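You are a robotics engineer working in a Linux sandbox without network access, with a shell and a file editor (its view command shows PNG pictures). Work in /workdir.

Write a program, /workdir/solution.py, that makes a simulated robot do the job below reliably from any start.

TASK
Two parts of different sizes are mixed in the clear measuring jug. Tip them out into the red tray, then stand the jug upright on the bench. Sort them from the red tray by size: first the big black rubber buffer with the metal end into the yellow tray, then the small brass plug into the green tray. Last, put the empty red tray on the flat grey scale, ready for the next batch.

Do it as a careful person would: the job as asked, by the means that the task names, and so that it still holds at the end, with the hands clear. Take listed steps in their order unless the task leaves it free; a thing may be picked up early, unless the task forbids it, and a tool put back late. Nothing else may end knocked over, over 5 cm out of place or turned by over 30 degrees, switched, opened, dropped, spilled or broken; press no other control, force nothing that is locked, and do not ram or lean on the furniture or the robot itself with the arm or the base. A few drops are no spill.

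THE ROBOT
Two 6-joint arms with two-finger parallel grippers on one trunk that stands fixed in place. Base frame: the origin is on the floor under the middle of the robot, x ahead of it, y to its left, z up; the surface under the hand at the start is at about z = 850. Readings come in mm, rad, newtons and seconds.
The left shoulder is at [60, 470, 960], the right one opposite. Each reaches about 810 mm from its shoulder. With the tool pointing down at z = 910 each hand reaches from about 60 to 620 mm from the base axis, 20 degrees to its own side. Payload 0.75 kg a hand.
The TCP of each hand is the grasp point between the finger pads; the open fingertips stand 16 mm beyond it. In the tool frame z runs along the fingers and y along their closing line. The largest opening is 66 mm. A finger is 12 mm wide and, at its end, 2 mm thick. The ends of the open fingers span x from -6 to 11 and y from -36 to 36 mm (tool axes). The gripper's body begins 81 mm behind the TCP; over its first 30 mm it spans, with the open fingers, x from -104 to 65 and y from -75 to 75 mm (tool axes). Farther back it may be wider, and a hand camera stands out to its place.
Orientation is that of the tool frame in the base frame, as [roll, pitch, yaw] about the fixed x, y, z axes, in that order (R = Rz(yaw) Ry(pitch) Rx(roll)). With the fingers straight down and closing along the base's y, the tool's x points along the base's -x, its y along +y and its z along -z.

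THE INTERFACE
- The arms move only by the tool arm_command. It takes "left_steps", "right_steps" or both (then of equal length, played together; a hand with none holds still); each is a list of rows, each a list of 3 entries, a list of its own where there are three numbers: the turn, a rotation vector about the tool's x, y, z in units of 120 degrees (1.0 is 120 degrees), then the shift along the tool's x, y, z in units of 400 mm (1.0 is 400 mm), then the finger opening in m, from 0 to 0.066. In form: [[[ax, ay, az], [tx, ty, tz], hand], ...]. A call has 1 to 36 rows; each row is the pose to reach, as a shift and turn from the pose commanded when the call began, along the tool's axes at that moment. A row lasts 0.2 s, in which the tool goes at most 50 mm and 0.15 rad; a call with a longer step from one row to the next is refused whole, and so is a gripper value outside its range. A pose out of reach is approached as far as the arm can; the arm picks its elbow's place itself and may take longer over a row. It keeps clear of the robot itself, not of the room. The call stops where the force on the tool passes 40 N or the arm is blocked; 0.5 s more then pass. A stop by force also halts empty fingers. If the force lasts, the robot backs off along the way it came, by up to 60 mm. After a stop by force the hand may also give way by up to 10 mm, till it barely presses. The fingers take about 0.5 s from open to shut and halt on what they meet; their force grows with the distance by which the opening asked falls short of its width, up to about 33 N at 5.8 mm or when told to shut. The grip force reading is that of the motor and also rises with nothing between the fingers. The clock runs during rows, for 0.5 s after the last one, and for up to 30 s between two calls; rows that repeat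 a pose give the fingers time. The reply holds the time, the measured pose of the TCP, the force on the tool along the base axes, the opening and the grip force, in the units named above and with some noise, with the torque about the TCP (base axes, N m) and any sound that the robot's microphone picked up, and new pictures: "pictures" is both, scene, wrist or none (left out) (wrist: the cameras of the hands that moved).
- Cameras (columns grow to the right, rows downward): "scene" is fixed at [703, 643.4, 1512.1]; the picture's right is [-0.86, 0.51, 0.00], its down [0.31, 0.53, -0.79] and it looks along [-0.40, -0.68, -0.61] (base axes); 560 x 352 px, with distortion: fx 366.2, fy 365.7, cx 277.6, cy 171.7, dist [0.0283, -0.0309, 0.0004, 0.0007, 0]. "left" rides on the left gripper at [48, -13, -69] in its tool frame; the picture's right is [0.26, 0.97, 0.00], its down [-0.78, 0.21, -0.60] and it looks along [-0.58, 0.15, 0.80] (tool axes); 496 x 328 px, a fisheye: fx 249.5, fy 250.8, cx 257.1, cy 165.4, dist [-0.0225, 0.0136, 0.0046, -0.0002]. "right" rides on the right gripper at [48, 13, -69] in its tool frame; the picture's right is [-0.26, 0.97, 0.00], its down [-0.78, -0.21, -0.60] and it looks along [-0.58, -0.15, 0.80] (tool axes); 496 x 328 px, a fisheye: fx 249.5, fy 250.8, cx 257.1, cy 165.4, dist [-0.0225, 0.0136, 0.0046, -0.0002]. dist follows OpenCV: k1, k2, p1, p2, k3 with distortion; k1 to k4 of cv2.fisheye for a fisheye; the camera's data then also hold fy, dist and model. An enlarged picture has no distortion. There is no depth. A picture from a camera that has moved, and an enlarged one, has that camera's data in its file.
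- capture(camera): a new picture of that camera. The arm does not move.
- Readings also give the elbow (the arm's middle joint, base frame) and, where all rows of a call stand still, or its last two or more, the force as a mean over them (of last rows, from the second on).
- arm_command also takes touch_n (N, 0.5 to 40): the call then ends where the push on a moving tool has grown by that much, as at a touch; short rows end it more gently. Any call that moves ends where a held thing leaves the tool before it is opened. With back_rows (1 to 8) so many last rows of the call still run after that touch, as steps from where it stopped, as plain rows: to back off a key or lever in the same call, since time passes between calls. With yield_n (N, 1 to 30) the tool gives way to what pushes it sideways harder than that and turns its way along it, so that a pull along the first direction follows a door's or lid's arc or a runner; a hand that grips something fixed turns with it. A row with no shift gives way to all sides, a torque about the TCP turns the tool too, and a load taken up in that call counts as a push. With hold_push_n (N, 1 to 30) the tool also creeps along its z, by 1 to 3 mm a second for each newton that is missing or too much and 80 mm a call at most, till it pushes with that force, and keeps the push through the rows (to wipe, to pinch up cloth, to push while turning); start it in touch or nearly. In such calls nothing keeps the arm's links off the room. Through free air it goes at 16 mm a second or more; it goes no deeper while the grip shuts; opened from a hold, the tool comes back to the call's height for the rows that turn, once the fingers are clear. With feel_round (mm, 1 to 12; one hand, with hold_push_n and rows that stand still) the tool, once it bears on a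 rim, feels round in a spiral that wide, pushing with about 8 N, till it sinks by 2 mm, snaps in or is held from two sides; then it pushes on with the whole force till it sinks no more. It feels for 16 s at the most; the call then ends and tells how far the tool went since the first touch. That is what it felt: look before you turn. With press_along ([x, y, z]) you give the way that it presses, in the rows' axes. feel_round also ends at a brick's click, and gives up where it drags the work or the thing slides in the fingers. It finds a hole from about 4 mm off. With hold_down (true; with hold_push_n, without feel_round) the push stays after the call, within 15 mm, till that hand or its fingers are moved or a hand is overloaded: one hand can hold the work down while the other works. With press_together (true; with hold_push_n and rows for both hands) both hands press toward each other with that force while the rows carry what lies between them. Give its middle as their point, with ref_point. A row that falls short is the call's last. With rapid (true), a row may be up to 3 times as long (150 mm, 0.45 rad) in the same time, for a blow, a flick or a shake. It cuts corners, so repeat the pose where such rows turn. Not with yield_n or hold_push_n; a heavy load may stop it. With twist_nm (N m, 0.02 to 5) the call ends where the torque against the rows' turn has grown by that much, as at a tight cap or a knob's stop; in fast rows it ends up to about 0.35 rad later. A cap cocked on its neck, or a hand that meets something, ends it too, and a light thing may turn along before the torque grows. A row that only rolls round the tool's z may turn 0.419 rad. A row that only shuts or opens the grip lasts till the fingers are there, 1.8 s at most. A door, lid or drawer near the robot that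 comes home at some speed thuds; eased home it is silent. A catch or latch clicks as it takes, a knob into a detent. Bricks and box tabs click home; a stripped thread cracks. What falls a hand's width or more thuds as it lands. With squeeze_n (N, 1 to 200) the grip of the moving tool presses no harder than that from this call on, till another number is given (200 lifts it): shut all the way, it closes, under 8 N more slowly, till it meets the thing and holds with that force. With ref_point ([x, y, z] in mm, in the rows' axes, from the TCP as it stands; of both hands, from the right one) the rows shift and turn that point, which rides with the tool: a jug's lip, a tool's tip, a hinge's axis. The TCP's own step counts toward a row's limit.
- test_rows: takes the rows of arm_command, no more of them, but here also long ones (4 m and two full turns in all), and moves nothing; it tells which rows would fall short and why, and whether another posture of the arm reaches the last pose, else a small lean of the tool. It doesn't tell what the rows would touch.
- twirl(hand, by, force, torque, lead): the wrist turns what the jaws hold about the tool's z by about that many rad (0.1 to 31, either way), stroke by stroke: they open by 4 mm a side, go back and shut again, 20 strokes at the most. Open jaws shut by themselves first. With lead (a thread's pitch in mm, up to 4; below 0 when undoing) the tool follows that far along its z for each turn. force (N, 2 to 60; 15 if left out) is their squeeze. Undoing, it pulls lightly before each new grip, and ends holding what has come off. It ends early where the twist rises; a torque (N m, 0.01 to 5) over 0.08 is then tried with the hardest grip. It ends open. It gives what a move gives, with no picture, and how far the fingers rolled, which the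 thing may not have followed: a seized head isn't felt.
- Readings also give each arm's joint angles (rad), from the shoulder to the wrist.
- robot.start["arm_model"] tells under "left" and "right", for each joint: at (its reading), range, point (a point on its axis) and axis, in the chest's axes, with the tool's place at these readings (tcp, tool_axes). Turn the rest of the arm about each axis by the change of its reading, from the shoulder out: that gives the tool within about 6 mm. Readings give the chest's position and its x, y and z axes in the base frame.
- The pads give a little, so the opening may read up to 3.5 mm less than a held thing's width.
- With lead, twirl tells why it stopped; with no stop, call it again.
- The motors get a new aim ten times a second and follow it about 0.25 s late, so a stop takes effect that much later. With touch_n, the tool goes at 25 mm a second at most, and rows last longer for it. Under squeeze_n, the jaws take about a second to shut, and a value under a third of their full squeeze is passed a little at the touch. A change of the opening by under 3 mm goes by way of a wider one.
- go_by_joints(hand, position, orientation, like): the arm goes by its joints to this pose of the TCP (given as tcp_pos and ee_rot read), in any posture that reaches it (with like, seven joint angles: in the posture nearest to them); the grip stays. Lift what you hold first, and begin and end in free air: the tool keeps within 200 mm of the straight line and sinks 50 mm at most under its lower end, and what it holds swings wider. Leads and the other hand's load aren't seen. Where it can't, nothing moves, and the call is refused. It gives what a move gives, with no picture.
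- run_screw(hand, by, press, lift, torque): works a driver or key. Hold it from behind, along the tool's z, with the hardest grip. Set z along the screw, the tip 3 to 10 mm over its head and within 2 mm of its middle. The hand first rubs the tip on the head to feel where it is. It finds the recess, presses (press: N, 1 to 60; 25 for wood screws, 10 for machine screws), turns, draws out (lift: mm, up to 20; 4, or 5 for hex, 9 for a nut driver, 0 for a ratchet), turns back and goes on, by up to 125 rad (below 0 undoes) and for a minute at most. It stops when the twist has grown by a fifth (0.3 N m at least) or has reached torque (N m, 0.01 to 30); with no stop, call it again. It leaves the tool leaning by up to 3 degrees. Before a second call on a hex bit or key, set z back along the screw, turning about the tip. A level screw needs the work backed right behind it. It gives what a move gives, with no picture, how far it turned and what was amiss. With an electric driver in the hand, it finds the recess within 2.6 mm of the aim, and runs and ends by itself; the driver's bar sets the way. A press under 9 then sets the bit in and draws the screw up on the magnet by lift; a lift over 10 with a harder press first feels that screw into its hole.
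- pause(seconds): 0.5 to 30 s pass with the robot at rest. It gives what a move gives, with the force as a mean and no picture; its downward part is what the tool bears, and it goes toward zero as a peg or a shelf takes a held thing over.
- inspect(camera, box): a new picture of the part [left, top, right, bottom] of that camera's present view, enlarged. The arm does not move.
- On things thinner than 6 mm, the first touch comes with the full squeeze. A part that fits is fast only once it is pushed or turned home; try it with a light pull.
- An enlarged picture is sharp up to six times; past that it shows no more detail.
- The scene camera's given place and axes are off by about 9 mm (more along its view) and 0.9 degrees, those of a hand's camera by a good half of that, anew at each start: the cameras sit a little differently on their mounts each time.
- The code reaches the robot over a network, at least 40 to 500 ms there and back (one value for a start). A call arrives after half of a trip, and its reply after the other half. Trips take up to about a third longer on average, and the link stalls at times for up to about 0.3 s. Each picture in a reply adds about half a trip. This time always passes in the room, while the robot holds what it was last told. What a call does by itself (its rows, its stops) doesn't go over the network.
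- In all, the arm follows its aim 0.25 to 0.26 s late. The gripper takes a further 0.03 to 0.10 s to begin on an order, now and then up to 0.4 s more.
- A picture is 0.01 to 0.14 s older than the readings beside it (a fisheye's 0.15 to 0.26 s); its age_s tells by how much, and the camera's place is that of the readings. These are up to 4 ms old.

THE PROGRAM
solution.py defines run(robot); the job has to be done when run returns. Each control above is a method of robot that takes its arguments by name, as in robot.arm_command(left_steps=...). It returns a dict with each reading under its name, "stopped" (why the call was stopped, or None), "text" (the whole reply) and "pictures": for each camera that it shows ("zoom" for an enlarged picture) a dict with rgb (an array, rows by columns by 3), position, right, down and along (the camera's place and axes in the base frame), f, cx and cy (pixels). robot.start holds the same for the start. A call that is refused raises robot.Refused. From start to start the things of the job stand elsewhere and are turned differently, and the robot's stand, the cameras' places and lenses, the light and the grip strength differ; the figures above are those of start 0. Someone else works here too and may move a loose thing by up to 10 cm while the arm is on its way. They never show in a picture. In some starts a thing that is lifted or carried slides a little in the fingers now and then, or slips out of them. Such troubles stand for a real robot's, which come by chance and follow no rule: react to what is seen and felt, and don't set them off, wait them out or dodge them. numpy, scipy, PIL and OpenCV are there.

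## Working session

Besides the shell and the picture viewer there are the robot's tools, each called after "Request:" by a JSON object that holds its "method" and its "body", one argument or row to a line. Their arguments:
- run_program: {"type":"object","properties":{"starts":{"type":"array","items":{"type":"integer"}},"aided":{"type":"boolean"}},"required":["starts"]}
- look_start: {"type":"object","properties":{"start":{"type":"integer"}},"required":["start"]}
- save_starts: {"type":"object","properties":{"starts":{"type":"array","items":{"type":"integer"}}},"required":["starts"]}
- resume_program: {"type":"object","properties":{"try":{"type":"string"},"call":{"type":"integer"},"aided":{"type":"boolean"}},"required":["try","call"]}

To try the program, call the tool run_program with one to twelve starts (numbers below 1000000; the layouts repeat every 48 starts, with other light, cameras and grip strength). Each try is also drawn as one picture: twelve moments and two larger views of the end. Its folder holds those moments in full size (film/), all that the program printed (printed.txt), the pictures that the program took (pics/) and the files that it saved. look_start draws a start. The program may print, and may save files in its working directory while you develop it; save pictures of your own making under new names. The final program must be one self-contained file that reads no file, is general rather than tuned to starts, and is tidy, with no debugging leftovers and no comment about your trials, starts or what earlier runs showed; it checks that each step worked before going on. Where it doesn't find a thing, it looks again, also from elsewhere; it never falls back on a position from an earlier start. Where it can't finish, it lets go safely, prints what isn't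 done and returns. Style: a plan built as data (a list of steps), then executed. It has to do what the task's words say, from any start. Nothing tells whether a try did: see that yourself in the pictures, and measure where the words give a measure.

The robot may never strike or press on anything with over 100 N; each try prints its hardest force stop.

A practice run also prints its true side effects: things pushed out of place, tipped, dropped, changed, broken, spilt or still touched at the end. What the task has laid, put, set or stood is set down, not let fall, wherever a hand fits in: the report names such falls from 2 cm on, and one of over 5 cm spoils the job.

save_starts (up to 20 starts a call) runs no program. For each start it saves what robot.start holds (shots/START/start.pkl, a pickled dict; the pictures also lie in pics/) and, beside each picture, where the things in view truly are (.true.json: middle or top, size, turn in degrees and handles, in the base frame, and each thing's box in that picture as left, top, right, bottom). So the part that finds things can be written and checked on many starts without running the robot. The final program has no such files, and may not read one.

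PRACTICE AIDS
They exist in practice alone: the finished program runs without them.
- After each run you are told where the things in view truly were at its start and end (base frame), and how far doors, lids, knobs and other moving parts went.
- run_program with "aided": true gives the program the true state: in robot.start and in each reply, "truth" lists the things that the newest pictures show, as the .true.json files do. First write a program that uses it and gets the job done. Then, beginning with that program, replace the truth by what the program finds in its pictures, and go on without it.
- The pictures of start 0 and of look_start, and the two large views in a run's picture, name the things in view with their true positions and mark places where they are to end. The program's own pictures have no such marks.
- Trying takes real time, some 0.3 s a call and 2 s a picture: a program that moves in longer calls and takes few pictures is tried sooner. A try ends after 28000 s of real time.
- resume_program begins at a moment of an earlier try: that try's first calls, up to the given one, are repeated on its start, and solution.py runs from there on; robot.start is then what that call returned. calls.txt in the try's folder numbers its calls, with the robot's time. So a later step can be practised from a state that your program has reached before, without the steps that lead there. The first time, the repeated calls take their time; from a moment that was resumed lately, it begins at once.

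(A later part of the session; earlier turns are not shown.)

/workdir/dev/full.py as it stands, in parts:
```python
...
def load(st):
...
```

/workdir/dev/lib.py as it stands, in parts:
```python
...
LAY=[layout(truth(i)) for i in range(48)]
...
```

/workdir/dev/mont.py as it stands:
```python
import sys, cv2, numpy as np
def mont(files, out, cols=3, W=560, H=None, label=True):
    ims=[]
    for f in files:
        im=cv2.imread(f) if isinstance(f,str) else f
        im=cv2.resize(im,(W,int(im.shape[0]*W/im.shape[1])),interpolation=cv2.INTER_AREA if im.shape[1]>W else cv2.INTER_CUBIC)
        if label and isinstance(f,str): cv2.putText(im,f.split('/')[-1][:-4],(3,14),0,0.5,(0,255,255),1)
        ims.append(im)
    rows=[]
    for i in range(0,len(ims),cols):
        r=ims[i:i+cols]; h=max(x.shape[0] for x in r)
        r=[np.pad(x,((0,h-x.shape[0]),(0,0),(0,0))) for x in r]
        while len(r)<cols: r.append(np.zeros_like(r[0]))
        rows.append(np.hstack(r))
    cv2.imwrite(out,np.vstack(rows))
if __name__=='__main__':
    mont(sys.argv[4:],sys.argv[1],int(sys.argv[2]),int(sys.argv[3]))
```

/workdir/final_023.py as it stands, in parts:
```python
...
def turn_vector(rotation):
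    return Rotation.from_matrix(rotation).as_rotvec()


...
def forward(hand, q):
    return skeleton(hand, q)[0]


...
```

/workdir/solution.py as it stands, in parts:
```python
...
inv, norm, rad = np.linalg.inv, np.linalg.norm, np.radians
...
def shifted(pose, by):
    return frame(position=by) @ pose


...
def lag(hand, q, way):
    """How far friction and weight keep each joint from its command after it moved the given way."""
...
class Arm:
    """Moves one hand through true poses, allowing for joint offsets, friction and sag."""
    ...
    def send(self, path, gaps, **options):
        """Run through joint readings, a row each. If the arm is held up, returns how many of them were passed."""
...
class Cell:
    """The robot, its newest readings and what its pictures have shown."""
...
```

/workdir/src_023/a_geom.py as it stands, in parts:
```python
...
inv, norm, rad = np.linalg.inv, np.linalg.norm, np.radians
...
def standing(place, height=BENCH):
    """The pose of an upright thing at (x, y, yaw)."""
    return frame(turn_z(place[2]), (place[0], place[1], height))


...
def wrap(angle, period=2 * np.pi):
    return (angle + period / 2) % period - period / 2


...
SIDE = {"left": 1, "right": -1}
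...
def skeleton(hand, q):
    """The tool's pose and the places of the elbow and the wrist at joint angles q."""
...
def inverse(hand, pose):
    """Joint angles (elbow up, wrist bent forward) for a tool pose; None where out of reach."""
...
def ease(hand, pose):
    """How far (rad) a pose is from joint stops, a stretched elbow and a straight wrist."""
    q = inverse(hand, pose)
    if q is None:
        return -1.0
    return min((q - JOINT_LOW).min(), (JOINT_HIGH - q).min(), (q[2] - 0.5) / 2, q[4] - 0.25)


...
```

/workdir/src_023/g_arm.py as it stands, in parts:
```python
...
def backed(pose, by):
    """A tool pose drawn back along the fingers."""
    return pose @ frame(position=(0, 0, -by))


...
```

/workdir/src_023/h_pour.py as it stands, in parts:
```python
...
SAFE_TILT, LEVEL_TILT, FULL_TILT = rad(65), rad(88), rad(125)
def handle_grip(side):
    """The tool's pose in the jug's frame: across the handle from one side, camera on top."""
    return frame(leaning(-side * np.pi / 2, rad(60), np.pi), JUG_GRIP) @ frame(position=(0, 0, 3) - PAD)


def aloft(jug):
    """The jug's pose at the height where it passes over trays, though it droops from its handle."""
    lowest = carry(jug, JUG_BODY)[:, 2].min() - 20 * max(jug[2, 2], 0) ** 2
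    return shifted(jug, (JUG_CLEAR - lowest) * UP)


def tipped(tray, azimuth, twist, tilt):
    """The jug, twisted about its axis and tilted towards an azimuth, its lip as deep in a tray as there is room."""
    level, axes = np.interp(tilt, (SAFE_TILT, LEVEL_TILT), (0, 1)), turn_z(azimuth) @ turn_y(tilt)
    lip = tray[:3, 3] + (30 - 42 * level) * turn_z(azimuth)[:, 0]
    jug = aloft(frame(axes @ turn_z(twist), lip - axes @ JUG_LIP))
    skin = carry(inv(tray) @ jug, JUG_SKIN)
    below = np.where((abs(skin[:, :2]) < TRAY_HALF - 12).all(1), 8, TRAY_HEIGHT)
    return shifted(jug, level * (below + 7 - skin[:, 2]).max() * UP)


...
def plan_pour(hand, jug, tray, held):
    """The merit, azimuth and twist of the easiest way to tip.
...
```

```bash
cd /workdir && grep -h -B1 -A1 STOPPED runs/{008_start4,008_start42,009_start6,012_start10,012_start6,012_start8,014_start23,018_start2014,018_start2079,021_start2353,025_start4038}/notes.txt | cut -c1-190; cat dev/lib.py | head -30; cat > dev/fric.py <<'E'
import sys,pickle,glob
exec(open('/workdir/final_023.py').read())
np.set_printoptions(precision=2,suppress=True,linewidth=200)
def J(h,q):
    T=forward(h,q); out=[]
    for e in np.eye(6)*1e-5:
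        U=forward(h,q+e); out.append(np.r_[(U[:3,3]-T[:3,3])/1000,turn_vector(U[:3,:3]@T[:3,:3].T)]/1e-5)
    return np.array(out).T
if __name__=='__main__':
  for f in sorted(glob.glob('/workdir/runs/0[12][589]_*/log.pkl'))[:60]:
    LOG,JL,KEPT=pickle.load(open(f,'rb'))
    for h in ('left',):
        X=[];Y=[]
        for j in JL:
            if j['h']!=h or j['load'] or j['touch']: continue
            r=LOG[j['call']][2]
            Y.append(J(h,j['q']).T@np.r_[r[h+'_ft_force'],r[h+'_wrist_torque']]); X.append(j['way'])
        X=np.array(X);Y=np.array(Y)
        if len(X)<10: continue
        c=[np.linalg.lstsq(np.c_[X[:,i],np.ones(len(X))],Y[:,i],rcond=None)[0] for i in range(6)]
        res=[np.std(Y[:,i]-c[i][0]*X[:,i]-c[i][1]) for i in range(6)]
        print(f[14:28],h,len(X),np.array(c)[:,0],np.array(c)[:,1],np.array(res))
E
python dev/fric.py
```

```text
[28] err [-0.3  0.   0.2] 7.70 jug [ 237.9 -194.7  991.1] low 903.43
[29] STOPPED stopped in row 4 (left hand): the force on the tool passed its limit at 40 N (the readings are from after the stop); the commanded pose is now the measured one
[32] frame offset [ 3.9 -0.8] set() set()
--
[28] err [-2.8 -2.8  2.3] 7.80 jug [ 334.3 -240.7  992.4] low 906.16
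[29] STOPPED stopped in row 7 (left hand): the force on the tool passed its limit at 40 N (the readings are from after the stop); the commanded pose is now the measured one
[32] frame offset [5.5 0.1] set() set()
--
[124] look right   red [360.2 -83.2 -13.1]
[125] STOPPED stopped in row 14 (right hand): the held thing left the tool; the commanded pose is now the measured one
[125] TROUBLE in follow the red has left the right hand
--
[217] == g False
[218] STOPPED stopped in row 1 (right hand): the held thing left the tool; the commanded pose is now the measured one
[218] TROUBLE in follow the red has left the right hand
--
[101] close_in right err [-0.1  0.   1.2] gap 29.00
[103] STOPPED stopped in row 11 (right hand): the held thing left the tool; the commanded pose is now the measured one
[103] TROUBLE in follow it slipped from the right hand
--
[138] close_in right err [-0.5  0.2  0.6] gap 2.40
[139] STOPPED stopped in row 7 (right hand): the held thing left the tool; the commanded pose is now the measured one
[139] TROUBLE in follow it slipped from the right hand
--
[98] close_in left err [-0.5  0.9 -4.1] gap 29.90
[100] STOPPED stopped in row 9 (left hand): the held thing left the tool; the commanded pose is now the measured one
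[100] TROUBLE in follow it slipped from the left hand
--
[73] close_in left err [-0.6  0.6 -2.2] gap 29.40
[75] STOPPED stopped in row 12 (left hand): the held thing left the tool; the commanded pose is now the measured one
[75] TROUBLE in follow it slipped from the left hand
--
[131] close_in right err [-0.5 -1.3 -1.2] gap 2.00
[132] STOPPED stopped in row 7 (right hand): the held thing left the tool; the commanded pose is now the measured one
[132] TROUBLE in follow it slipped from the right hand
--
[101] close_in right err [-0.4  1.5  1.9] gap 29.70
[102] STOPPED stopped in row 7 (right hand): the held thing left the tool; the commanded pose is now the measured one
[102] TROUBLE in follow it slipped from the right hand
--
[123] close_in left err [0.1 0.7 0.6] gap 30.10
[124] STOPPED stopped in row 7 (left hand): the held thing left the tool; the commanded pose is now the measured one
[124] TROUBLE in follow it slipped from the left hand
--
[121] close_in left err [ 1.1 -0.8  0.9] gap 29.50
[122] STOPPED stopped in row 7 (left hand): the held thing left the tool; the commanded pose is now the measured one
[122] TROUBLE in follow it slipped from the left hand
--
[88] close_in right err [-0.1 -0.1  1.3] gap 29.50
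[90] STOPPED stopped in row 12 (right hand): the held thing left the tool; the commanded pose is now the measured one
[90] TROUBLE in follow it slipped from the right hand
--
[115] close_in right err [-0.7  1.2  1.1] gap 26.40
[116] STOPPED stopped in row 7 (right hand): the held thing left the tool; the commanded pose is now the measured one
[116] TROUBLE in follow it slipped from the right hand
import glob,pickle,json,time,sys
for f in sorted(glob.glob('/workdir/src/[a-y]_*.py')): exec(compile(open(f).read(),f,'exec'))
from mont import mont
np.set_printoptions(precision=2,suppress=True,linewidth=170)
def shot(i): return pickle.load(open(f'/workdir/shots/{i}/start.pkl','rb'))
def truth(i):
    th={}
    for c in ['scene','left','right']:
        for t in json.load(open(f'/workdir/shots/{i}/pics/000_{c}.true.json'))['things']:
            th[(t['name'],tuple(t.get('centre',t.get('top'))))]=t
    return list(th.values())
def layout(tr):
    T=[(t['centre'][0],t['centre'][1],np.radians(t['yaw'])) for t in tr if t['name']=='parts tray']; d={}
    if len(T)==3:
        red=min(T,key=lambda t:t[0]+0.5*t[1]); T.remove(red); T.sort(key=lambda t:t[1])
        d=dict(red=red,green=T[0],yellow=T[1])
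    for t in tr:
        if t['name']=='measuring jug': a=np.radians(t['yaw']+180); d['jug']=(t['centre'][0]+14.5*np.cos(a),t['centre'][1]+14.5*np.sin(a),a)
        if t['name']=='flat scale pan': d['pan']=(t['top'][0],t['top'][1],np.radians(t['yaw']))
    return {k:np.array(v) for k,v in d.items()}
LAY=[layout(truth(i)) for i in range(48)]
def kept(run):
    K=pickle.load(open(f'/workdir/runs/{run}/log.pkl','rb'))[2]; out={}
    for k in K:
        v=View.__new__(View); v.camera,v.picture,v.rgb=k['camera'],k['picture'],k['picture']['rgb']; v.given=camera_pose(v.picture); v.pose=k['pose']; v.focal=v.picture['f']
        v.arms,v.gaps,v.mount=k['arms'],k['gaps'],k['mount']; v.__dict__.update(k.get('extra',{})); v.truth=k['truth']; v.trays=k['trays']; v.call=k['call']; out[k['tag']]=v
    return out
def bgr(v): return v.rgb[...,::-1].copy()
015_start25/lo left 31 [ 0.25 -0.64 -3.52 -0.1   0.49 -0.02] [ 0.16  0.22 -0.03  0.06 -0.57  0.01] [0.75 1.66 1.5  0.52 2.29 0.04]
015_start26/lo left 20 [ 0.09 -1.22 -3.36  0.03  0.22 -0.02] [-0.01 -0.01  0.3   0.06  0.04  0.02] [0.93 1.94 1.5  0.72 2.18 0.03]
015_start27/lo left 31 [-0.29 -0.69 -3.23  0.23  0.05 -0.03] [ 0.26 -0.36  0.15  0.01 -0.65  0.  ] [0.62 1.36 1.78 0.43 2.25 0.03]
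015_start28/lo left 28 [ 0.19 -1.09 -3.34  0.22  0.57 -0.02] [-0.16 -0.13  0.38  0.11 -0.06  0.01] [1.05 1.84 1.68 0.49 2.44 0.04]
015_start29/lo left 27 [ 0.2  -0.55 -2.49  0.19  0.29 -0.04] [-0.   -0.51  0.11 -0.17 -0.78  0.  ] [1.06 1.35 2.4  0.52 2.61 0.03]
015_start30/lo left 20 [ 0.26 -0.9  -3.08  0.23 -0.15 -0.  ] [-0.31 -0.01 -0.23  0.06 -0.06  0.  ] [0.91 1.63 1.74 0.54 2.55 0.04]
015_start32/lo left 20 [ 0.42 -0.93 -2.69 -0.15 -0.27  0.  ] [-0.05  0.16  0.5  -0.03 -0.13  0.01] [1.06 1.78 2.52 0.67 2.61 0.05]
015_start42/lo left 20 [ 0.19 -1.01 -2.63 -0.05 -0.36 -0.01] [0.08 0.54 0.16 0.   0.5  0.01] [0.85 1.77 1.88 0.53 2.37 0.05]
018_start2001/ left 23 [ 0.13 -0.83 -3.1  -0.02 -0.17  0.  ] [ 0.04  0.13 -0.1  -0.   -0.48  0.02] [0.94 1.41 1.58 0.58 2.38 0.04]
018_start2014/ left 32 [ 0.05 -0.99 -3.22 -0.19  0.35  0.  ] [0.13 0.67 1.22 0.1  0.77 0.01] [1.04 2.14 2.33 0.63 2.39 0.04]
018_start2027/ left 31 [-0.15 -0.99 -2.63  0.16  0.52 -0.01] [ 0.09 -0.17  0.45  0.01  0.01  0.  ] [0.59 1.46 1.54 0.4  1.92 0.04]
018_start2040/ left 20 [ 0.12 -0.95 -3.49  0.35  0.16  0.01] [ 0.02  0.5   0.57 -0.05  0.45  0.02] [1.07 1.91 1.65 0.61 2.57 0.03]
018_start2053/ left 14 [ 0.41 -1.19 -2.26  0.14 -0.06 -0.01] [-0.07  0.31 -0.    0.18 -0.08 -0.01] [0.84 1.37 1.6  0.6  2.19 0.03]
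018_start2066/ left 31 [ 0.11 -0.87 -3.31 -0.04 -0.25 -0.  ] [ 0.24 -0.04  0.24 -0.06 -0.27  0.01] [0.88 1.54 1.37 0.6  2.21 0.04]
018_start2079/ left 31 [ 0.29 -1.27 -3.65 -0.05  0.42 -0.01] [ 0.18  0.23  0.43  0.03 -0.05  0.01] [1.04 2.23 1.98 0.67 2.73 0.04]
018_start2092/ left 28 [-0.02 -1.08 -3.32  0.28  0.78 -0.03] [ 0.13 -0.22  0.42 -0.02 -0.07  0.01] [0.87 2.01 1.77 0.42 2.32 0.03]
018_start2105/ left 27 [-0.05 -0.66 -3.05 -0.14  0.81 -0.  ] [-0.1   0.13  0.4   0.05  0.05  0.02] [0.96 1.91 2.52 0.6  2.6  0.04]
018_start2118/ left 14 [-0.19 -1.12 -2.76  0.31  0.37 -0.01] [-0.31  0.28 -0.1   0.28 -0.1  -0.  ] [1.27 1.44 1.59 0.63 2.26 0.03]
019_start2131/ left 20 [ 0.35 -1.21 -3.24 -0.05  0.48  0.  ] [-0.    0.55  0.91  0.05  0.54  0.  ] [1.08 2.03 2.29 0.77 2.56 0.03]
019_start2144/ left 20 [ 0.34 -1.01 -3.15 -0.2  -0.14 -0.  ] [ 0.   -0.08  0.25  0.09 -0.28  0.01] [1.06 1.47 1.74 0.74 2.43 0.03]
019_start2157/ left 35 [ 0.15 -0.52 -3.65 -0.06  0.98  0.  ] [0.03 0.4  0.71 0.06 0.23 0.01] [0.97 1.82 1.63 0.52 2.43 0.04]
019_start2170/ left 20 [ 0.32 -1.37 -2.52  0.14 -0.13 -0.  ] [-0.24  0.1  -0.22  0.26 -0.2   0.01] [0.84 1.32 1.17 0.47 1.95 0.04]
019_start2183/ left 20 [ 0.4  -1.27 -2.6  -0.09 -0.19 -0.01] [ 0.1   0.28  0.46  0.03 -0.17  0.01] [1.12 1.55 2.38 0.62 2.46 0.05]
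019_start2196/ left 14 [-0.03 -1.01 -3.    0.05  0.38 -0.01] [ 0.41  0.45  0.18 -0.09  0.44 -0.  ] [1.1  1.77 1.74 0.7  2.36 0.06]
019_start2209/ left 31 [-0.01 -0.88 -3.17  0.09  0.68 -0.  ] [0.13 0.28 0.53 0.07 0.28 0.01] [0.77 1.87 1.9  0.49 2.44 0.04]
019_start2222/ left 34 [ 0.4  -0.55 -3.92 -0.13  1.14  0.01] [-0.02  0.11 -0.14  0.09 -0.24 -0.  ] [1.18 2.16 2.26 0.6  2.79 0.04]
019_start2235/ left 31 [-0.19 -0.84 -3.03  0.22  0.3  -0.02] [ 0.06  0.01  0.41 -0.03 -0.13 -0.  ] [0.66 1.53 1.59 0.41 2.   0.03]
019_start2248/ left 31 [ 0.05 -0.57 -3.23 -0.05  0.61 -0.  ] [ 0.21  0.22  0.26  0.07 -0.14  0.  ] [0.94 1.79 2.48 0.57 2.72 0.05]
025_start4038/ left 22 [-0.18 -1.33 -2.53  0.45 -0.17 -0.02] [-0.02  0.5   0.32  0.13  0.03  0.01] [0.64 1.47 1.3  0.6  1.88 0.04]
```

```bash
cd /workdir && cat > dev/fric2.py <<'E'
from fric import *
rows=[]
for f in sorted(glob.glob('/workdir/runs/0[12][589]_*/log.pkl')):
    LOG,JL,KEPT=pickle.load(open(f,'rb'))
    for j in JL:
        if j['touch']: continue
        r=LOG[j['call']][2]; h=j['h']
        rows.append((f[14:27],h,j['q'],j['way'],np.array(r[h+'_ft_force']),np.array(r[h+'_wrist_torque']),j['load']))
pickle.dump(rows,open('/workdir/dev/fr.pkl','wb'))
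def Jw(h,q):
    w=skeleton(h,q)[2]
    return np.array([(skeleton(h,q+e)[2]-w)/1000/1e-5 for e in np.eye(6)*1e-5]).T
models={'pinv':lambda h,q:np.linalg.pinv(J(h,q)[:3].T),
 'first3':lambda h,q:np.c_[inv(J(h,q)[:3,:3].T),np.zeros((3,3))],
 'full':lambda h,q:inv(J(h,q).T)[:3],
 'wrist':lambda h,q:np.linalg.pinv(Jw(h,q).T)}
R=[r for r in rows if not r[6]]
for n,m in models.items():
    A=np.vstack([m(r[1],r[2])*r[3] for r in R]); b=np.concatenate([r[4] for r in R])
    c=np.linalg.lstsq(A,b,rcond=None)[0]; print(n,len(R),c,np.std(b),np.std(b-A@c))
F=np.array([norm(r[4]) for r in rows]); Q=np.array([r[2] for r in rows])
for lo in np.arange(0.6,2.6,0.15):
    s=(Q[:,2]>lo)&(Q[:,2]<lo+0.15)
    if s.any(): print(round(lo,2),s.sum(),np.percentile(F[s],[50,90,100]))
E
cd dev && python fric2.py
```

```text
pinv 1282 [-0.   -2.54 -4.64 -0.09 -0.    0.  ] 9.030597041976575 5.101160461247145
first3 1282 [-0.12 -2.08 -2.47  0.    0.    0.  ] 9.030597041976575 4.715503901591709
full 1282 [-0.26 -2.17 -1.57  0.03 -0.37  0.04] 9.030597041976575 3.0249566706858135
wrist 1282 [-0.33 -2.14 -1.67  0.    0.    0.  ] 9.030597041976575 3.111630888544935
0.6 14 [13.68 33.09 34.78]
0.75 104 [12.27 30.23 33.9 ]
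0.9 296 [10.9  27.48 32.23]
1.05 237 [15.43 25.85 30.66]
1.2 223 [ 9.46 22.43 26.63]
1.35 178 [10.4  20.56 23.49]
1.5 118 [11.06 20.02 25.3 ]
1.65 286 [10.78 17.32 32.57]
1.8 148 [11.53 18.21 21.97]
1.95 111 [12.58 17.72 20.77]
2.1 82 [ 8.76 14.63 19.48]
2.25 74 [ 9.37 14.67 16.4 ]
2.4 62 [10.22 15.18 15.7 ]
2.55 41 [11.55 14.71 15.65]
```

```bash
cd /workdir && cat > dev/fric3.py <<'E'
from lib import *
from multiprocessing import Pool
FR=np.array([0.33,2.14,1.67])
def Jw(h,q):
    w=skeleton(h,q)[2]
    return np.array([(skeleton(h,q+e)[2]-w)/1000/1e-5 for e in np.eye(6)[:3]*1e-5]).T
def worst(h,q): return max(norm(inv(Jw(h,q).T)@(FR*s)) for s in ([1,1,1],[1,1,-1]))
def one(i):
    d=LAY[i]; jug=standing(d['jug']); tray=standing(d['red'])
    holds=[(plan_pour(h,jug,tray,inv(handle_grip(s))),h,s) for h,s in itertools.product(SIDE,(1,-1)) if min(ease(h,backed(jug@handle_grip(s),by)) for by in (0,70))>0.05]
    (m,az,tw),h,s=max(holds); G=handle_grip(s)
    Q=np.array([inverse(h,tipped(tray,az,tw,t)@G) for t in (SAFE_TILT,*np.linspace(LEVEL_TILT,FULL_TILT,5))])
    Qa=np.array([inverse(h,aloft(tipped(tray,az,tw,t))@G) for t in np.linspace(LEVEL_TILT,FULL_TILT,5)])
    return i,h,s,round(m,2),round(np.degrees(az)),round(np.degrees(tw)),round(np.degrees(wrap(az-d['red'][2],np.pi/2))),Q[:,2],Qa[:,2].min().round(2),round(max(worst(h,q) for q in np.vstack([Q,Qa]))),Q[:,4].min().round(2)
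if __name__=='__main__':
    print(worst('left',np.array([1.377,0.859,0.925,-2,0.57,0])),[(q2,round(worst('left',np.array([1.3,0.8,q2,-2,0.57,0])))) for q2 in (0.6,0.7,0.8,0.9,1,1.1,1.2,1.4)])
    for r in Pool(8).map(one,range(48)): print(*r)
E
cd dev && time python fric3.py; python - <<'E'
import pickle,numpy as np
for r in ('008_start4','008_start42'):
    L=pickle.load(open(f'/workdir/runs/{r}/log.pkl','rb'))
    LOG=L[0] if isinstance(L,tuple) else L
    for n,k,x in LOG:
        if x.get('stopped'): print(r,x['left_joint angles'],x['left_ft_force'])
E
```

```text
25.59458865146975 [(0.6, 45), (0.7, 36), (0.8, 31), (0.9, 26), (1, 23), (1.1, 21), (1.2, 19), (1.4, 16)]
0 left 1 0.28 75 0 8 [1.75 1.98 2.08 2.17 2.25 2.32] 1.92 14 0.64
1 left 1 0.3 80 0 0 [1.62 1.85 1.96 2.06 2.15 2.22] 1.79 15 0.69
2 left 1 0.3 80 0 0 [1.52 1.77 1.89 1.99 2.08 2.16] 1.71 15 0.78
3 left 1 0.25 80 0 24 [1.31 1.57 1.7  1.8  1.89 1.97] 1.51 18 0.65
4 left 1 0.24 80 0 -24 [1.16 1.45 1.59 1.71 1.81 1.9 ] 1.38 20 0.79
5 left 1 0.27 75 0 13 [1.43 1.67 1.79 1.9  1.99 2.06] 1.61 16 0.65
6 left 1 0.26 70 0 -5 [1.03 1.32 1.46 1.58 1.68 1.75] 1.26 23 0.57
7 left 1 0.3 80 0 -2 [1.62 1.85 1.97 2.07 2.16 2.24] 1.8 15 0.78
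8 left 1 0.29 85 0 -5 [1.47 1.71 1.83 1.94 2.03 2.1 ] 1.66 16 0.7
9 left 1 0.26 80 0 -5 [1.02 1.33 1.47 1.59 1.7  1.78] 1.26 23 0.66
10 left 1 0.3 85 0 1 [1.37 1.62 1.74 1.85 1.95 2.02] 1.56 17 0.7
11 left 1 0.28 80 0 8 [1.7  1.93 2.03 2.13 2.21 2.28] 1.87 14 0.65
12 left 1 0.3 85 0 0 [1.51 1.75 1.87 1.99 2.08 2.16] 1.69 15 0.87
13 left 1 0.26 85 0 -16 [1.56 1.8  1.92 2.02 2.11 2.19] 1.74 15 0.76
14 left 1 0.24 85 0 -29 [1.44 1.69 1.82 1.93 2.02 2.1 ] 1.63 16 0.81
15 left 1 0.28 85 0 -9 [1.27 1.53 1.66 1.77 1.87 1.94] 1.47 18 0.66
16 left 1 0.29 85 0 -5 [1.45 1.7  1.83 1.94 2.04 2.12] 1.64 16 0.88
17 left 1 0.25 90 0 -12 [1.65 1.88 1.99 2.09 2.17 2.24] 1.82 14 0.7
18 left 1 0.3 75 0 -1 [1.58 1.81 1.92 2.02 2.1  2.17] 1.75 15 0.64
19 left 1 0.24 85 0 -29 [1.3  1.57 1.71 1.83 1.93 2.01] 1.51 18 0.9
20 left 1 0.27 85 0 -13 [1.43 1.68 1.8  1.91 2.   2.08] 1.62 16 0.74
21 left 1 0.29 85 0 -5 [1.44 1.69 1.82 1.93 2.03 2.11] 1.64 16 0.85
22 left 1 0.28 75 0 5 [1.29 1.55 1.68 1.78 1.87 1.94] 1.49 18 0.6
23 left 1 0.26 80 0 -12 [1.19 1.46 1.59 1.7  1.79 1.87] 1.4 19 0.6
24 left 1 0.28 85 0 -8 [1.31 1.57 1.71 1.83 1.93 2.01] 1.52 18 0.84
25 left 1 0.29 80 0 3 [1.72 1.94 2.05 2.15 2.24 2.31] 1.88 14 0.73
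26 left 1 0.27 75 0 9 [1.4  1.65 1.76 1.87 1.96 2.03] 1.59 16 0.6
27 left 1 0.29 85 0 -5 [1.67 1.9  2.02 2.12 2.21 2.28] 1.84 14 0.79
28 left 1 0.3 80 0 1 [1.45 1.7  1.82 1.92 2.02 2.09] 1.64 16 0.71
29 left 1 0.27 85 0 -13 [1.45 1.7  1.82 1.93 2.03 2.11] 1.64 16 0.82
30 left 1 0.23 80 0 -24 [1.1  1.39 1.52 1.64 1.73 1.81] 1.32 21 0.6
31 left 1 0.19 70 0 -38 [1.   1.3  1.44 1.56 1.66 1.74] 1.24 23 0.58
32 left 1 0.22 85 0 -38 [1.33 1.59 1.72 1.83 1.93 2.01] 1.53 17 0.81
33 left 1 0.25 75 0 24 [1.59 1.82 1.94 2.03 2.11 2.18] 1.76 15 0.64
34 left 1 0.3 85 0 1 [1.54 1.78 1.9  2.01 2.1  2.18] 1.72 15 0.79
35 left 1 0.27 85 0 -6 [1.14 1.43 1.56 1.68 1.78 1.86] 1.36 20 0.69
36 left 1 0.27 65 0 0 [1.11 1.39 1.51 1.62 1.71 1.79] 1.32 21 0.51
37 left 1 0.21 70 0 26 [1.06 1.34 1.47 1.58 1.67 1.74] 1.28 22 0.49
38 left 1 0.25 80 0 -8 [0.99 1.3  1.45 1.58 1.68 1.77] 1.24 24 0.71
39 left 1 0.26 80 0 -14 [1.23 1.5  1.64 1.75 1.85 1.93] 1.44 19 0.75
40 left 1 0.28 85 0 -8 [1.61 1.85 1.96 2.07 2.16 2.24] 1.79 15 0.86
41 left 1 0.24 80 0 24 [1.43 1.67 1.79 1.9  1.98 2.05] 1.62 16 0.62
42 left 1 0.18 80 -25 -10 [1.19 1.21 1.28 1.34 1.38 1.41] 1.2 19 0.62
43 left 1 0.3 75 0 -2 [1.39 1.64 1.76 1.87 1.96 2.03] 1.58 17 0.68
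44 left 1 0.24 80 0 -21 [1.17 1.45 1.58 1.7  1.8  1.88] 1.39 20 0.68
45 left 1 0.28 85 0 10 [1.53 1.76 1.88 1.98 2.06 2.14] 1.71 15 0.65
46 left 1 0.22 75 0 37 [1.65 1.88 1.99 2.08 2.17 2.23] 1.82 14 0.64
47 left 1 0.28 85 0 -6 [1.61 1.84 1.96 2.07 2.16 2.24] 1.79 15 0.88
008_start4 [1.499, 0.757, 0.0, 1.011, -1.484, 0.625, -0.295] [0.0, 23.3, -4.3]
008_start42 [1.335, 0.897, 0.0, 1.037, -2.611, 0.621, 0.628] [-4.2, 19.1, -2.9]
real	0m31.770s
user	1m1.055s
sys	0m0.290s
```

```bash
cd /workdir && cat > dev/x5.py <<'E'

def run(robot):
    cell=Cell(robot); arm=cell.arms['left']; arm.gap=0; arm.way=np.array([1,1,-1,-1,-1,1.0])
    arm.command=forward('left',arm.wanted-lag('left',arm.wanted,arm.way))
    base=arm.wanted.copy(); print(base)
    base[1]-=0.15
    def go(q,n,ease_in=0):
        s=np.linspace(0,1,n+1)[1:]
        if ease_in: s=s**2
        path=[arm.wanted+(q-arm.wanted)*k for k in s]
        r=arm.send(path+path[-1:],[0]*(n+1))
        return r,cell.reading['stopped'],round(norm(cell.reading['left_ft_force']))
    print(go(base,12))
    def at(e): 
        q=base.copy(); q[2]=e; q[1]=base[1]-0.56*(e-base[2]); return q
    for e in (1.1,1.0,0.9,0.8):
        for n in (8,15,35):
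            a=go(at(e),20)
            if a[0] is not None: a=(a,go(at(e),20))
            goal=at(e+0.3); goal[3]-=0.4
            b=go(goal,n)
            print(e,n,'out',str(a)[:60],'in',b[0],(b[1] or '')[:18],b[2])
            if b[0] is not None:
                for _ in range(3):
                    q=arm.wanted.copy(); q[1]-=0.04; q[2]-=0.01; go(q,4)
                    if go(at(e+0.3),30)[0] is None: break
E
cat src/[a-y]_*.py dev/x5.py > solution.py
```

```text
(no output)
```

Request:
{"method": "resume_program", "body": {
  "try": "024_start4038",
  "call": 25,
  "aided": true
}}

```text
start 4038: the program crashed; ended at 49 s after 0 calls; force stops 0; side effects: jug tipped; jug is still touched; buffer does not stay where it was left; plug does not stay where it was left; picture: runs/031_start4038/film.png
truly, at the start (base frame, mm): measuring jug middle [286.0, 135.0, 922.0], turned -90.0 degrees; parts tray middle [312.0, -106.0, 867.0], turned -15.0 degrees; packing top top [600.0, -5.0, 850.0], turned -90.0 degrees; rubber buffer middle [286.0, 130.0, 879.0], turned -90.0 degrees; parts tray middle [451.0, 94.0, 867.0], turned -4.0 degrees; brass plug middle [286.0, 170.0, 869.0], turned -90.0 degrees; parts tray middle [575.0, -132.0, 867.0], turned -22.0 degrees; flat scale pan top [344.0, -300.0, 868.0], turned -90.0 degrees; flat scale middle [326.0, -300.0, 859.0], turned -90.0 degrees; flat scale tare button middle [240.0, -355.0, 869.0], slid to -0.0 (shut 0.0, open 2.0)
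truly, at the end (base frame, mm): measuring jug middle [337.0, -212.0, 1000.0], turned -155.0 degrees; parts tray middle [312.0, -106.0, 867.0], turned -15.0 degrees; packing top top [600.0, -5.0, 850.0], turned -90.0 degrees; rubber buffer middle [314.0, -231.0, 953.0], turned 166.0 degrees; parts tray middle [451.0, 94.0, 867.0], turned -4.0 degrees; brass plug middle [342.0, -243.0, 936.0], turned -177.0 degrees; parts tray middle [575.0, -132.0, 867.0], turned -22.0 degrees; flat scale pan top [344.0, -300.0, 868.0], turned -90.0 degrees; flat scale middle [326.0, -300.0, 859.0], turned -90.0 degrees; flat scale tare button middle [240.0, -355.0, 869.0], slid to -0.0 (shut 0.0, open 2.0); emergency stop button middle [490.0, -575.0, 920.0], slid to 0.0 (shut 0.0, open 8.0); reset button middle [490.0, -643.0, 901.0], slid to -0.0 (shut 0.0, open 4.0); main switch middle [560.0, -575.0, 908.0], turned to 90.0 degrees (shut 0.0, open 90.0); stop button middle [490.0, -711.0, 901.0], slid to -0.0 (shut 0.0, open 4.0); roller direction switch middle [560.0, -643.0, 907.0], turned to 90.0 degrees (shut 0.0, open 90.0); mode switch middle [560.0, -711.0, 907.0], turned to 0.0 degrees (shut 0.0, open 90.0)
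truly, parts that move: flat scale tare button slides from 0 (shut) to 2 (open) mm: -0 at the start, -0 to -0 on the way, -0 at the end; emergency stop button slides from 0 (shut) to 8 (open) mm: 0 at the start, 0 to 0 on the way, 0 at the end; reset button slides from 0 (shut) to 4 (open) mm: -0 at the start, -0 to -0 on the way, -0 at the end; main switch turns from 0 (shut) to 90 (open) degrees: 90 at the start, 90 to 90 on the way, 90 at the end; stop button slides from 0 (shut) to 4 (open) mm: -0 at the start, -0 to -0 on the way, -0 at the end; roller direction switch turns from 0 (shut) to 90 (open) degrees: 90 at the start, 90 to 90 on the way, 90 at the end; mode switch turns from 0 (shut) to 90 (open) degrees: 0 at the start, 0 to 0 on the way, 0 at the end
Traceback (most recent call last):
  File "solution.py", line 1911, in run
    cell=Cell(robot); arm=cell.arms['left']; arm.gap=0; arm.way=np.array([1,1,-1,-1,-1,1.0])
  File "solution.py", line 1200, in __init__
    self.survey = Survey(robot.start)
                  ~~~~~~^^^^^^^^^^^^^
  File "solution.py", line 579, in __init__
    self.given_mounts = {hand: inv(read_pose(start, hand)) @ camera_pose(start["pictures"][hand]) for hand in SIDE}
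                                                                         ~~~~~~~~~~~~~~~~~^^^^^^
KeyError: 'left'
```

```bash
cd /workdir && python - <<'E'
s=open('dev/x5.py').read()
s=s.replace("cell=Cell(robot); arm=cell.arms['left'];","import types; cell=types.SimpleNamespace(robot=robot,reading=robot.start,survey=types.SimpleNamespace(offsets=lambda h:np.zeros(6))); arm=Arm(cell,'left');")
open('dev/x5.py','w').write(s)
E
cat src/[a-y]_*.py dev/x5.py > solution.py
```

```text
(no output)
```

Request:
{"method": "resume_program", "body": {
  "try": "024_start4038",
  "call": 25,
  "aided": true
}}

```text
start 4038: the program ran to its end; ended at 177 s after 30 calls; force stops 5, the hardest at 40 N; side effects: jug tipped; jug is still touched; picture: runs/032_start4038/film.png
truly, at the start (base frame, mm): measuring jug middle [286.0, 135.0, 922.0], turned -90.0 degrees; parts tray middle [312.0, -106.0, 867.0], turned -15.0 degrees; packing top top [600.0, -5.0, 850.0], turned -90.0 degrees; rubber buffer middle [286.0, 130.0, 879.0], turned -90.0 degrees; parts tray middle [451.0, 94.0, 867.0], turned -4.0 degrees; brass plug middle [286.0, 170.0, 869.0], turned -90.0 degrees; parts tray middle [575.0, -132.0, 867.0], turned -22.0 degrees; flat scale pan top [344.0, -300.0, 868.0], turned -90.0 degrees; flat scale middle [326.0, -300.0, 859.0], turned -90.0 degrees; flat scale tare button middle [240.0, -355.0, 869.0], slid to -0.0 (shut 0.0, open 2.0)
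truly, at the end (base frame, mm): measuring jug middle [325.0, -182.0, 1126.0], turned -164.0 degrees; parts tray middle [312.0, -106.0, 867.0], turned -15.0 degrees; packing top top [600.0, -5.0, 850.0], turned -90.0 degrees; rubber buffer middle [320.0, -196.0, 1073.0], turned 161.0 degrees; parts tray middle [451.0, 94.0, 867.0], turned -4.0 degrees; brass plug middle [351.0, -210.0, 1065.0], turned 180.0 degrees; parts tray middle [575.0, -132.0, 867.0], turned -22.0 degrees; flat scale pan top [344.0, -300.0, 868.0], turned -90.0 degrees; flat scale tare button middle [240.0, -355.0, 869.0], slid to -0.0 (shut 0.0, open 2.0); emergency stop button middle [490.0, -575.0, 920.0], slid to 0.0 (shut 0.0, open 8.0); flat scale middle [326.0, -300.0, 859.0], turned -90.0 degrees; reset button middle [490.0, -643.0, 901.0], slid to -0.0 (shut 0.0, open 4.0); main switch middle [560.0, -575.0, 908.0], turned to 90.0 degrees (shut 0.0, open 90.0); stop button middle [490.0, -711.0, 901.0], slid to -0.0 (shut 0.0, open 4.0); roller direction switch middle [560.0, -643.0, 907.0], turned to 90.0 degrees (shut 0.0, open 90.0); mode switch middle [560.0, -711.0, 907.0], turned to 0.0 degrees (shut 0.0, open 90.0)
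truly, parts that move: flat scale tare button slides from 0 (shut) to 2 (open) mm: -0 at the start, -0 to -0 on the way, -0 at the end; emergency stop button slides from 0 (shut) to 8 (open) mm: 0 at the start, 0 to 0 on the way, 0 at the end; reset button slides from 0 (shut) to 4 (open) mm: -0 at the start, -0 to -0 on the way, -0 at the end; main switch turns from 0 (shut) to 90 (open) degrees: 90 at the start, 90 to 90 on the way, 90 at the end; stop button slides from 0 (shut) to 4 (open) mm: -0 at the start, -0 to -0 on the way, -0 at the end; roller direction switch turns from 0 (shut) to 90 (open) degrees: 90 at the start, 90 to 90 on the way, 90 at the end; mode switch turns from 0 (shut) to 90 (open) degrees: 0 at the start, 0 to 0 on the way, 0 at the end
[ 1.367  0.86   0.909 -2.211  0.557  0.086]
(0, 'stopped in row 6 (left hand): the force on the tool passed its limit at 40 N (the readings are from after the stop); the commanded pose is now the measured one', 2)
1.1 8 out ((0, 'stopped in row 6 (left hand): the force on the tool pa in 0 stopped in row 3 ( 21
1.1 15 out (None, None, 25) in None  24
1.1 35 out (None, None, 23) in None  25
1.0 8 out (None, None, 26) in None  26
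1.0 15 out (None, None, 25) in None  25
1.0 35 out (None, None, 25) in None  26
0.9 8 out (None, None, 29) in None  26
0.9 15 out (None, None, 28) in None  27
0.9 35 out (None, None, 27) in None  27
0.8 8 out (None, None, 29) in 1 stopped in row 4 ( 26
0.8 15 out (None, None, 27) in None  28
0.8 35 out (None, None, 27) in None  26
```

```bash
cd /workdir && cat > dev/x6.py <<'E'

def run(robot):
    import types
    cell=types.SimpleNamespace(robot=robot,reading=robot.start,survey=types.SimpleNamespace(offsets=lambda h:np.zeros(6))); arm=Arm(cell,'left')
    arm.gap=0; arm.way=np.array([1,1,-1,-1,-1,1.0])
    arm.command=forward('left',arm.wanted-lag('left',arm.wanted,arm.way))
    tray=standing((312,-106,rad(-15))); G=handle_grip(1); az=rad(80)
    def Q(t,dy=0): return inverse('left',shifted(tipped(tray,az,0,rad(t))@G,(0,dy,15)))
    print(arm.wanted,Q(65),Q(80))
    def send(path):
        r=arm.send(path+path[-1:],[0]*(len(path)+1))
        return (cell.reading['stopped'] or '')[11:17].strip() or int(norm(cell.reading['left_ft_force']))
    def to(q,n=20):
        for _ in range(5):
            r=send(list(np.linspace(arm.wanted,q,n+1)[1:]))
            if not isinstance(r,str): return
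            print('   (stop on the way)',r); n=34
    for rep in range(5):
        out=[]
        for name,dy,ts in (('asis',0,np.linspace(65,80,10)),('half',0,np.linspace(65,80,20)),('ease',0,65+15*np.linspace(0,1,20)**2),('third',0,np.linspace(65,80,30)),('near',35,np.linspace(65,80,10))):
            q=Q(55,40); to(q); to(Q(65,dy),8); robot.pause(seconds=1.0)
            out.append((name,send([Q(t,dy*(88-t)/23) for t in ts])))
        print(out)
E
cat src/[a-y]_*.py dev/x6.py > solution.py
```

```text
(no output)
```

Request:
{"method": "resume_program", "body": {
  "try": "024_start4038",
  "call": 25,
  "aided": true
}}

```text
start 4038: the program ran to its end; ended at 383 s after 101 calls; force stops 1, the hardest at 40 N; side effects: jug tipped; jug is still touched; buffer does not stay where it was left; jug does not stay where it was left; plug does not stay where it was left; picture: runs/033_start4038/film.png
truly, at the start (base frame, mm): measuring jug middle [286.0, 135.0, 922.0], turned -90.0 degrees; parts tray middle [312.0, -106.0, 867.0], turned -15.0 degrees; packing top top [600.0, -5.0, 850.0], turned -90.0 degrees; rubber buffer middle [286.0, 130.0, 879.0], turned -90.0 degrees; parts tray middle [451.0, 94.0, 867.0], turned -4.0 degrees; brass plug middle [286.0, 170.0, 869.0], turned -90.0 degrees; parts tray middle [575.0, -132.0, 867.0], turned -22.0 degrees; flat scale pan top [344.0, -300.0, 868.0], turned -90.0 degrees; flat scale middle [326.0, -300.0, 859.0], turned -90.0 degrees; flat scale tare button middle [240.0, -355.0, 869.0], slid to -0.0 (shut 0.0, open 2.0)
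truly, at the end (base frame, mm): measuring jug middle [300.0, -154.0, 974.0], turned -102.0 degrees; parts tray middle [312.0, -106.0, 867.0], turned -15.0 degrees; packing top top [600.0, -5.0, 850.0], turned -90.0 degrees; rubber buffer middle [267.0, -181.0, 938.0], turned 172.0 degrees; parts tray middle [451.0, 94.0, 867.0], turned -4.0 degrees; brass plug middle [289.0, -191.0, 914.0], turned -175.0 degrees; parts tray middle [575.0, -132.0, 867.0], turned -22.0 degrees; flat scale pan top [344.0, -300.0, 868.0], turned -90.0 degrees; flat scale middle [326.0, -300.0, 859.0], turned -90.0 degrees; flat scale tare button middle [240.0, -355.0, 869.0], slid to -0.0 (shut 0.0, open 2.0); emergency stop button middle [490.0, -575.0, 920.0], slid to 0.0 (shut 0.0, open 8.0); reset button middle [490.0, -643.0, 901.0], slid to -0.0 (shut 0.0, open 4.0); main switch middle [560.0, -575.0, 908.0], turned to 90.0 degrees (shut 0.0, open 90.0); stop button middle [490.0, -711.0, 901.0], slid to -0.0 (shut 0.0, open 4.0); roller direction switch middle [560.0, -643.0, 907.0], turned to 90.0 degrees (shut 0.0, open 90.0); mode switch middle [560.0, -711.0, 907.0], turned to 0.0 degrees (shut 0.0, open 90.0)
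truly, parts that move: flat scale tare button slides from 0 (shut) to 2 (open) mm: -0 at the start, -0 to -0 on the way, -0 at the end; emergency stop button slides from 0 (shut) to 8 (open) mm: 0 at the start, 0 to 0 on the way, 0 at the end; reset button slides from 0 (shut) to 4 (open) mm: -0 at the start, -0 to -0 on the way, -0 at the end; main switch turns from 0 (shut) to 90 (open) degrees: 90 at the start, 90 to 90 on the way, 90 at the end; stop button slides from 0 (shut) to 4 (open) mm: -0 at the start, -0 to -0 on the way, -0 at the end; roller direction switch turns from 0 (shut) to 90 (open) degrees: 90 at the start, 90 to 90 on the way, 90 at the end; mode switch turns from 0 (shut) to 90 (open) degrees: 0 at the start, 0 to 0 on the way, 0 at the end
[ 1.367  0.86   0.909 -2.211  0.557  0.086] [ 1.42092194  0.77740025  0.72212564 -1.20251886  0.81107168 -0.69464068] [ 1.4117919   0.71823155  1.0306163  -1.64245791  0.71919979  0.01963902]
   (stop on the way) row 11
[('asis', 30), ('half', 30), ('ease', 30), ('third', 27), ('near', 5)]
[('asis', 29), ('half', 27), ('ease', 30), ('third', 30), ('near', 2)]
[('asis', 27), ('half', 30), ('ease', 27), ('third', 28), ('near', 4)]
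[('asis', 29), ('half', 29), ('ease', 29), ('third', 31), ('near', 1)]
[('asis', 29), ('half', 28), ('ease', 29), ('third', 30), ('near', 1)]
```

```bash
cd /workdir && cp final_023.py solution.py && sed -i 's/(30 - 42 \* level)/(60 - 72 * level)/' src/h_pour.py && grep -n "72 \* level" src/h_pour.py && cd dev && python fric3.py | sort -t'[' -k2 | head -24; cat poursim.py | head -40
```

```text
24:    lip = tray[:3, 3] + (60 - 72 * level) * turn_z(azimuth)[:, 0]
25.59458865146975 [(0.6, 45), (0.7, 36), (0.8, 31), (0.9, 26), (1, 23), (1.1, 21), (1.2, 19), (1.4, 16)]
42 left 1 0.24 80 0 -10 [0.93 1.06 1.24 1.38 1.49 1.58] 0.98 26 0.61
31 left 1 0.21 80 0 -28 [1.01 1.13 1.31 1.45 1.57 1.66] 1.06 23 0.75
6 left 1 0.28 75 0 0 [1.13 1.25 1.4  1.53 1.64 1.72] 1.18 20 0.64
37 left 1 0.22 75 0 31 [1.15 1.27 1.42 1.54 1.64 1.72] 1.2 20 0.55
38 left 1 0.27 80 0 -8 [1.19 1.3  1.45 1.58 1.68 1.77] 1.24 19 0.68
30 left 1 0.25 85 0 -19 [1.2  1.31 1.46 1.59 1.69 1.78] 1.25 19 0.67
36 left 1 0.27 70 0 5 [1.2  1.32 1.46 1.58 1.68 1.76] 1.25 19 0.57
9 left 1 0.28 80 0 -5 [1.21 1.33 1.47 1.59 1.7  1.78] 1.26 19 0.63
44 left 1 0.26 85 0 -16 [1.26 1.37 1.52 1.64 1.75 1.84] 1.31 18 0.76
4 left 1 0.25 85 0 -19 [1.26 1.37 1.52 1.65 1.76 1.85] 1.3 18 0.87
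23 left 1 0.28 85 0 -7 [1.28 1.39 1.53 1.65 1.75 1.83] 1.33 18 0.67
35 left 1 0.28 85 0 -6 [1.32 1.43 1.56 1.68 1.78 1.86] 1.36 17 0.65
39 left 1 0.28 85 0 -9 [1.32 1.43 1.57 1.7  1.8  1.89] 1.36 17 0.82
22 left 1 0.28 80 0 10 [1.37 1.48 1.62 1.73 1.83 1.91] 1.42 17 0.67
15 left 1 0.28 85 0 -9 [1.43 1.53 1.66 1.77 1.87 1.94] 1.47 16 0.64
3 left 1 0.24 80 0 24 [1.46 1.57 1.7  1.8  1.89 1.97] 1.51 16 0.62
19 left 1 0.24 85 0 -29 [1.47 1.57 1.71 1.83 1.93 2.01] 1.51 16 0.88
24 left 1 0.28 85 0 -8 [1.47 1.57 1.71 1.83 1.93 2.01] 1.52 16 0.83
26 left 1 0.27 80 0 14 [1.48 1.58 1.71 1.82 1.92 1.99] 1.53 16 0.67
32 left 1 0.22 85 0 -38 [1.48 1.59 1.72 1.83 1.93 2.01] 1.53 16 0.79
10 left 1 0.3 85 0 1 [1.51 1.62 1.74 1.85 1.95 2.02] 1.56 15 0.68
43 left 1 0.3 75 0 -2 [1.53 1.64 1.76 1.87 1.96 2.03] 1.58 15 0.66
41 left 1 0.24 80 0 24 [1.57 1.67 1.79 1.9  1.98 2.05] 1.62 15 0.59
"""My own rough model of the pour, to compare paths."""
from lib import *
import mujoco
def q4(R): x,y,z,w=Rotation.from_matrix(R).as_quat(); return np.array([w,x,y,z])
def S(a): return ' '.join('%.6f'%x for x in a)
def model(rng):
    fj,fr,fb,ft=rng.uniform(0.2,0.35),rng.uniform(0.4,0.9),rng.uniform(0.25,0.4),rng.uniform(0.2,0.4)
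    sol='solref="%.4f %.2f"'%(rng.uniform(0.02,0.03),rng.uniform(0.1,0.2))
    walls=''; N=int(rng.choice([12,16,24])); ph=rng.choice([0,0.5])
    for k in range(N):
        a=(k+ph)*2*np.pi/N; R=turn_z(a)@turn_y(np.arctan2(9.5,145))
        walls+=f'<geom type="box" size="0.0015 {0.06*np.tan(np.pi/N)} 0.0725" pos="{S(turn_z(a)@[0.0535,0,0.0725])}" quat="{S(q4(R))}"/>'
    hexa=S((np.vstack([ring(15.6,-15,6),ring(15.6,-3,6)])/1000).ravel()); mt=rng.uniform(0.05,0.12)
    return mujoco.MjModel.from_xml_string(f'''<mujoco><option timestep="0.002" cone="elliptic" impratio="5"><flag multiccd="enable"/></option>
<default><geom {sol} friction="{fj} 0.005 0.0001"/></default><asset><mesh name="hex" vertex="{hexa}"/></asset><worldbody>
<geom type="plane" size="2 2 1" pos="0 0 0.85" friction="{ft}"/>
<body name="goal" mocap="true"/>
<body name="jug" gravcomp="1"><freejoint/><inertial pos="0 0 0.07" mass="0.5" diaginertia="0.003 0.003 0.003"/><geom type="cylinder" size="0.049 0.002" pos="0 0 0.002"/>{walls}</body>
<body name="tray"><freejoint/><geom type="box" size="0.085 0.06 0.002" pos="0 0 0.002" mass="{mt*.6}" friction="{ft}"/>
{''.join(f'<geom type="box" size="0.085 0.0015 0.0175" pos="0 {s*0.0585} 0.0175" mass="{mt*.11}" friction="{ft}"/><geom type="box" size="0.0015 0.06 0.0175" pos="{s*0.0835} 0 0.0175" mass="{mt*.09}" friction="{ft}"/>' for s in (1,-1))}</body>
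<body name="buffer"><freejoint/><geom type="cylinder" size="0.02 0.014" pos="0 0 -0.011" mass="0.045" friction="{fr}"/><geom type="cylinder" size="0.0195 0.001" pos="0 0 0.004" mass="0.02" friction="{fb}"/><geom type="cylinder" size="0.004 0.01" pos="0 0 0.015" mass="0.008" friction="{fb}"/></body>
<body name="plug"><freejoint/><geom type="mesh" mesh="hex" mass="0.06" friction="{fb}"/><geom type="cylinder" size="0.012 0.009" pos="0 0 0.006" mass="0.06" friction="{fb}"/></body>
</worldbody><equality><weld body1="goal" body2="jug" solref="0.01 1"/></equality></mujoco>''')
def trial(seed,design):
    rng=np.random.default_rng(seed); m=model(rng); d=mujoco.MjData(m)
    az=np.pi/2; tray=standing((300,0,az+rng.choice([0,np.pi/2])+rng.normal(0,0.25)))
    err=nudge(np.r_[rng.normal(0,3,3),rng.normal(0,0.03,3)]); grip=frame(position=JUG_GRIP); err=grip@err@inv(grip)
    def put(k,P): d.qpos[7*k:7*k+7]=np.r_[P[:3,3]/1000,q4(P[:3,:3])]
    def get(k): return frame(Rotation.from_quat(np.roll(d.qpos[7*k+3:7*k+7],-1)).as_matrix(),d.qpos[7*k:7*k+3]*1000)
    cur=standing((300,-80,az),BENCH+70); J=cur@err
    put(0,J); put(1,tray); put(2,J@frame(position=(-20,0,29.5))); put(3,J@frame(turn_z(rng.uniform(0,1)),(20,0,19.5)))
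    info=dict(top=0,fell=[None,None],tilt=0)
    def run(P,T):
        nonlocal cur
        n=max(int(T/0.02),1); sp=turn_vector(cur[:3,:3].T@P[:3,:3])
        for k in range(1,n+1):
            X=frame(cur[:3,:3]@turn(sp*k/n),cur[:3,3]+(P[:3,3]-cur[:3,3])*k/n)@err
            d.mocap_pos[0]=X[:3,3]/1000; d.mocap_quat[0]=q4(X[:3,:3]); mujoco.mj_step(m,d,10)
        cur=P
        for k in (0,1):
```

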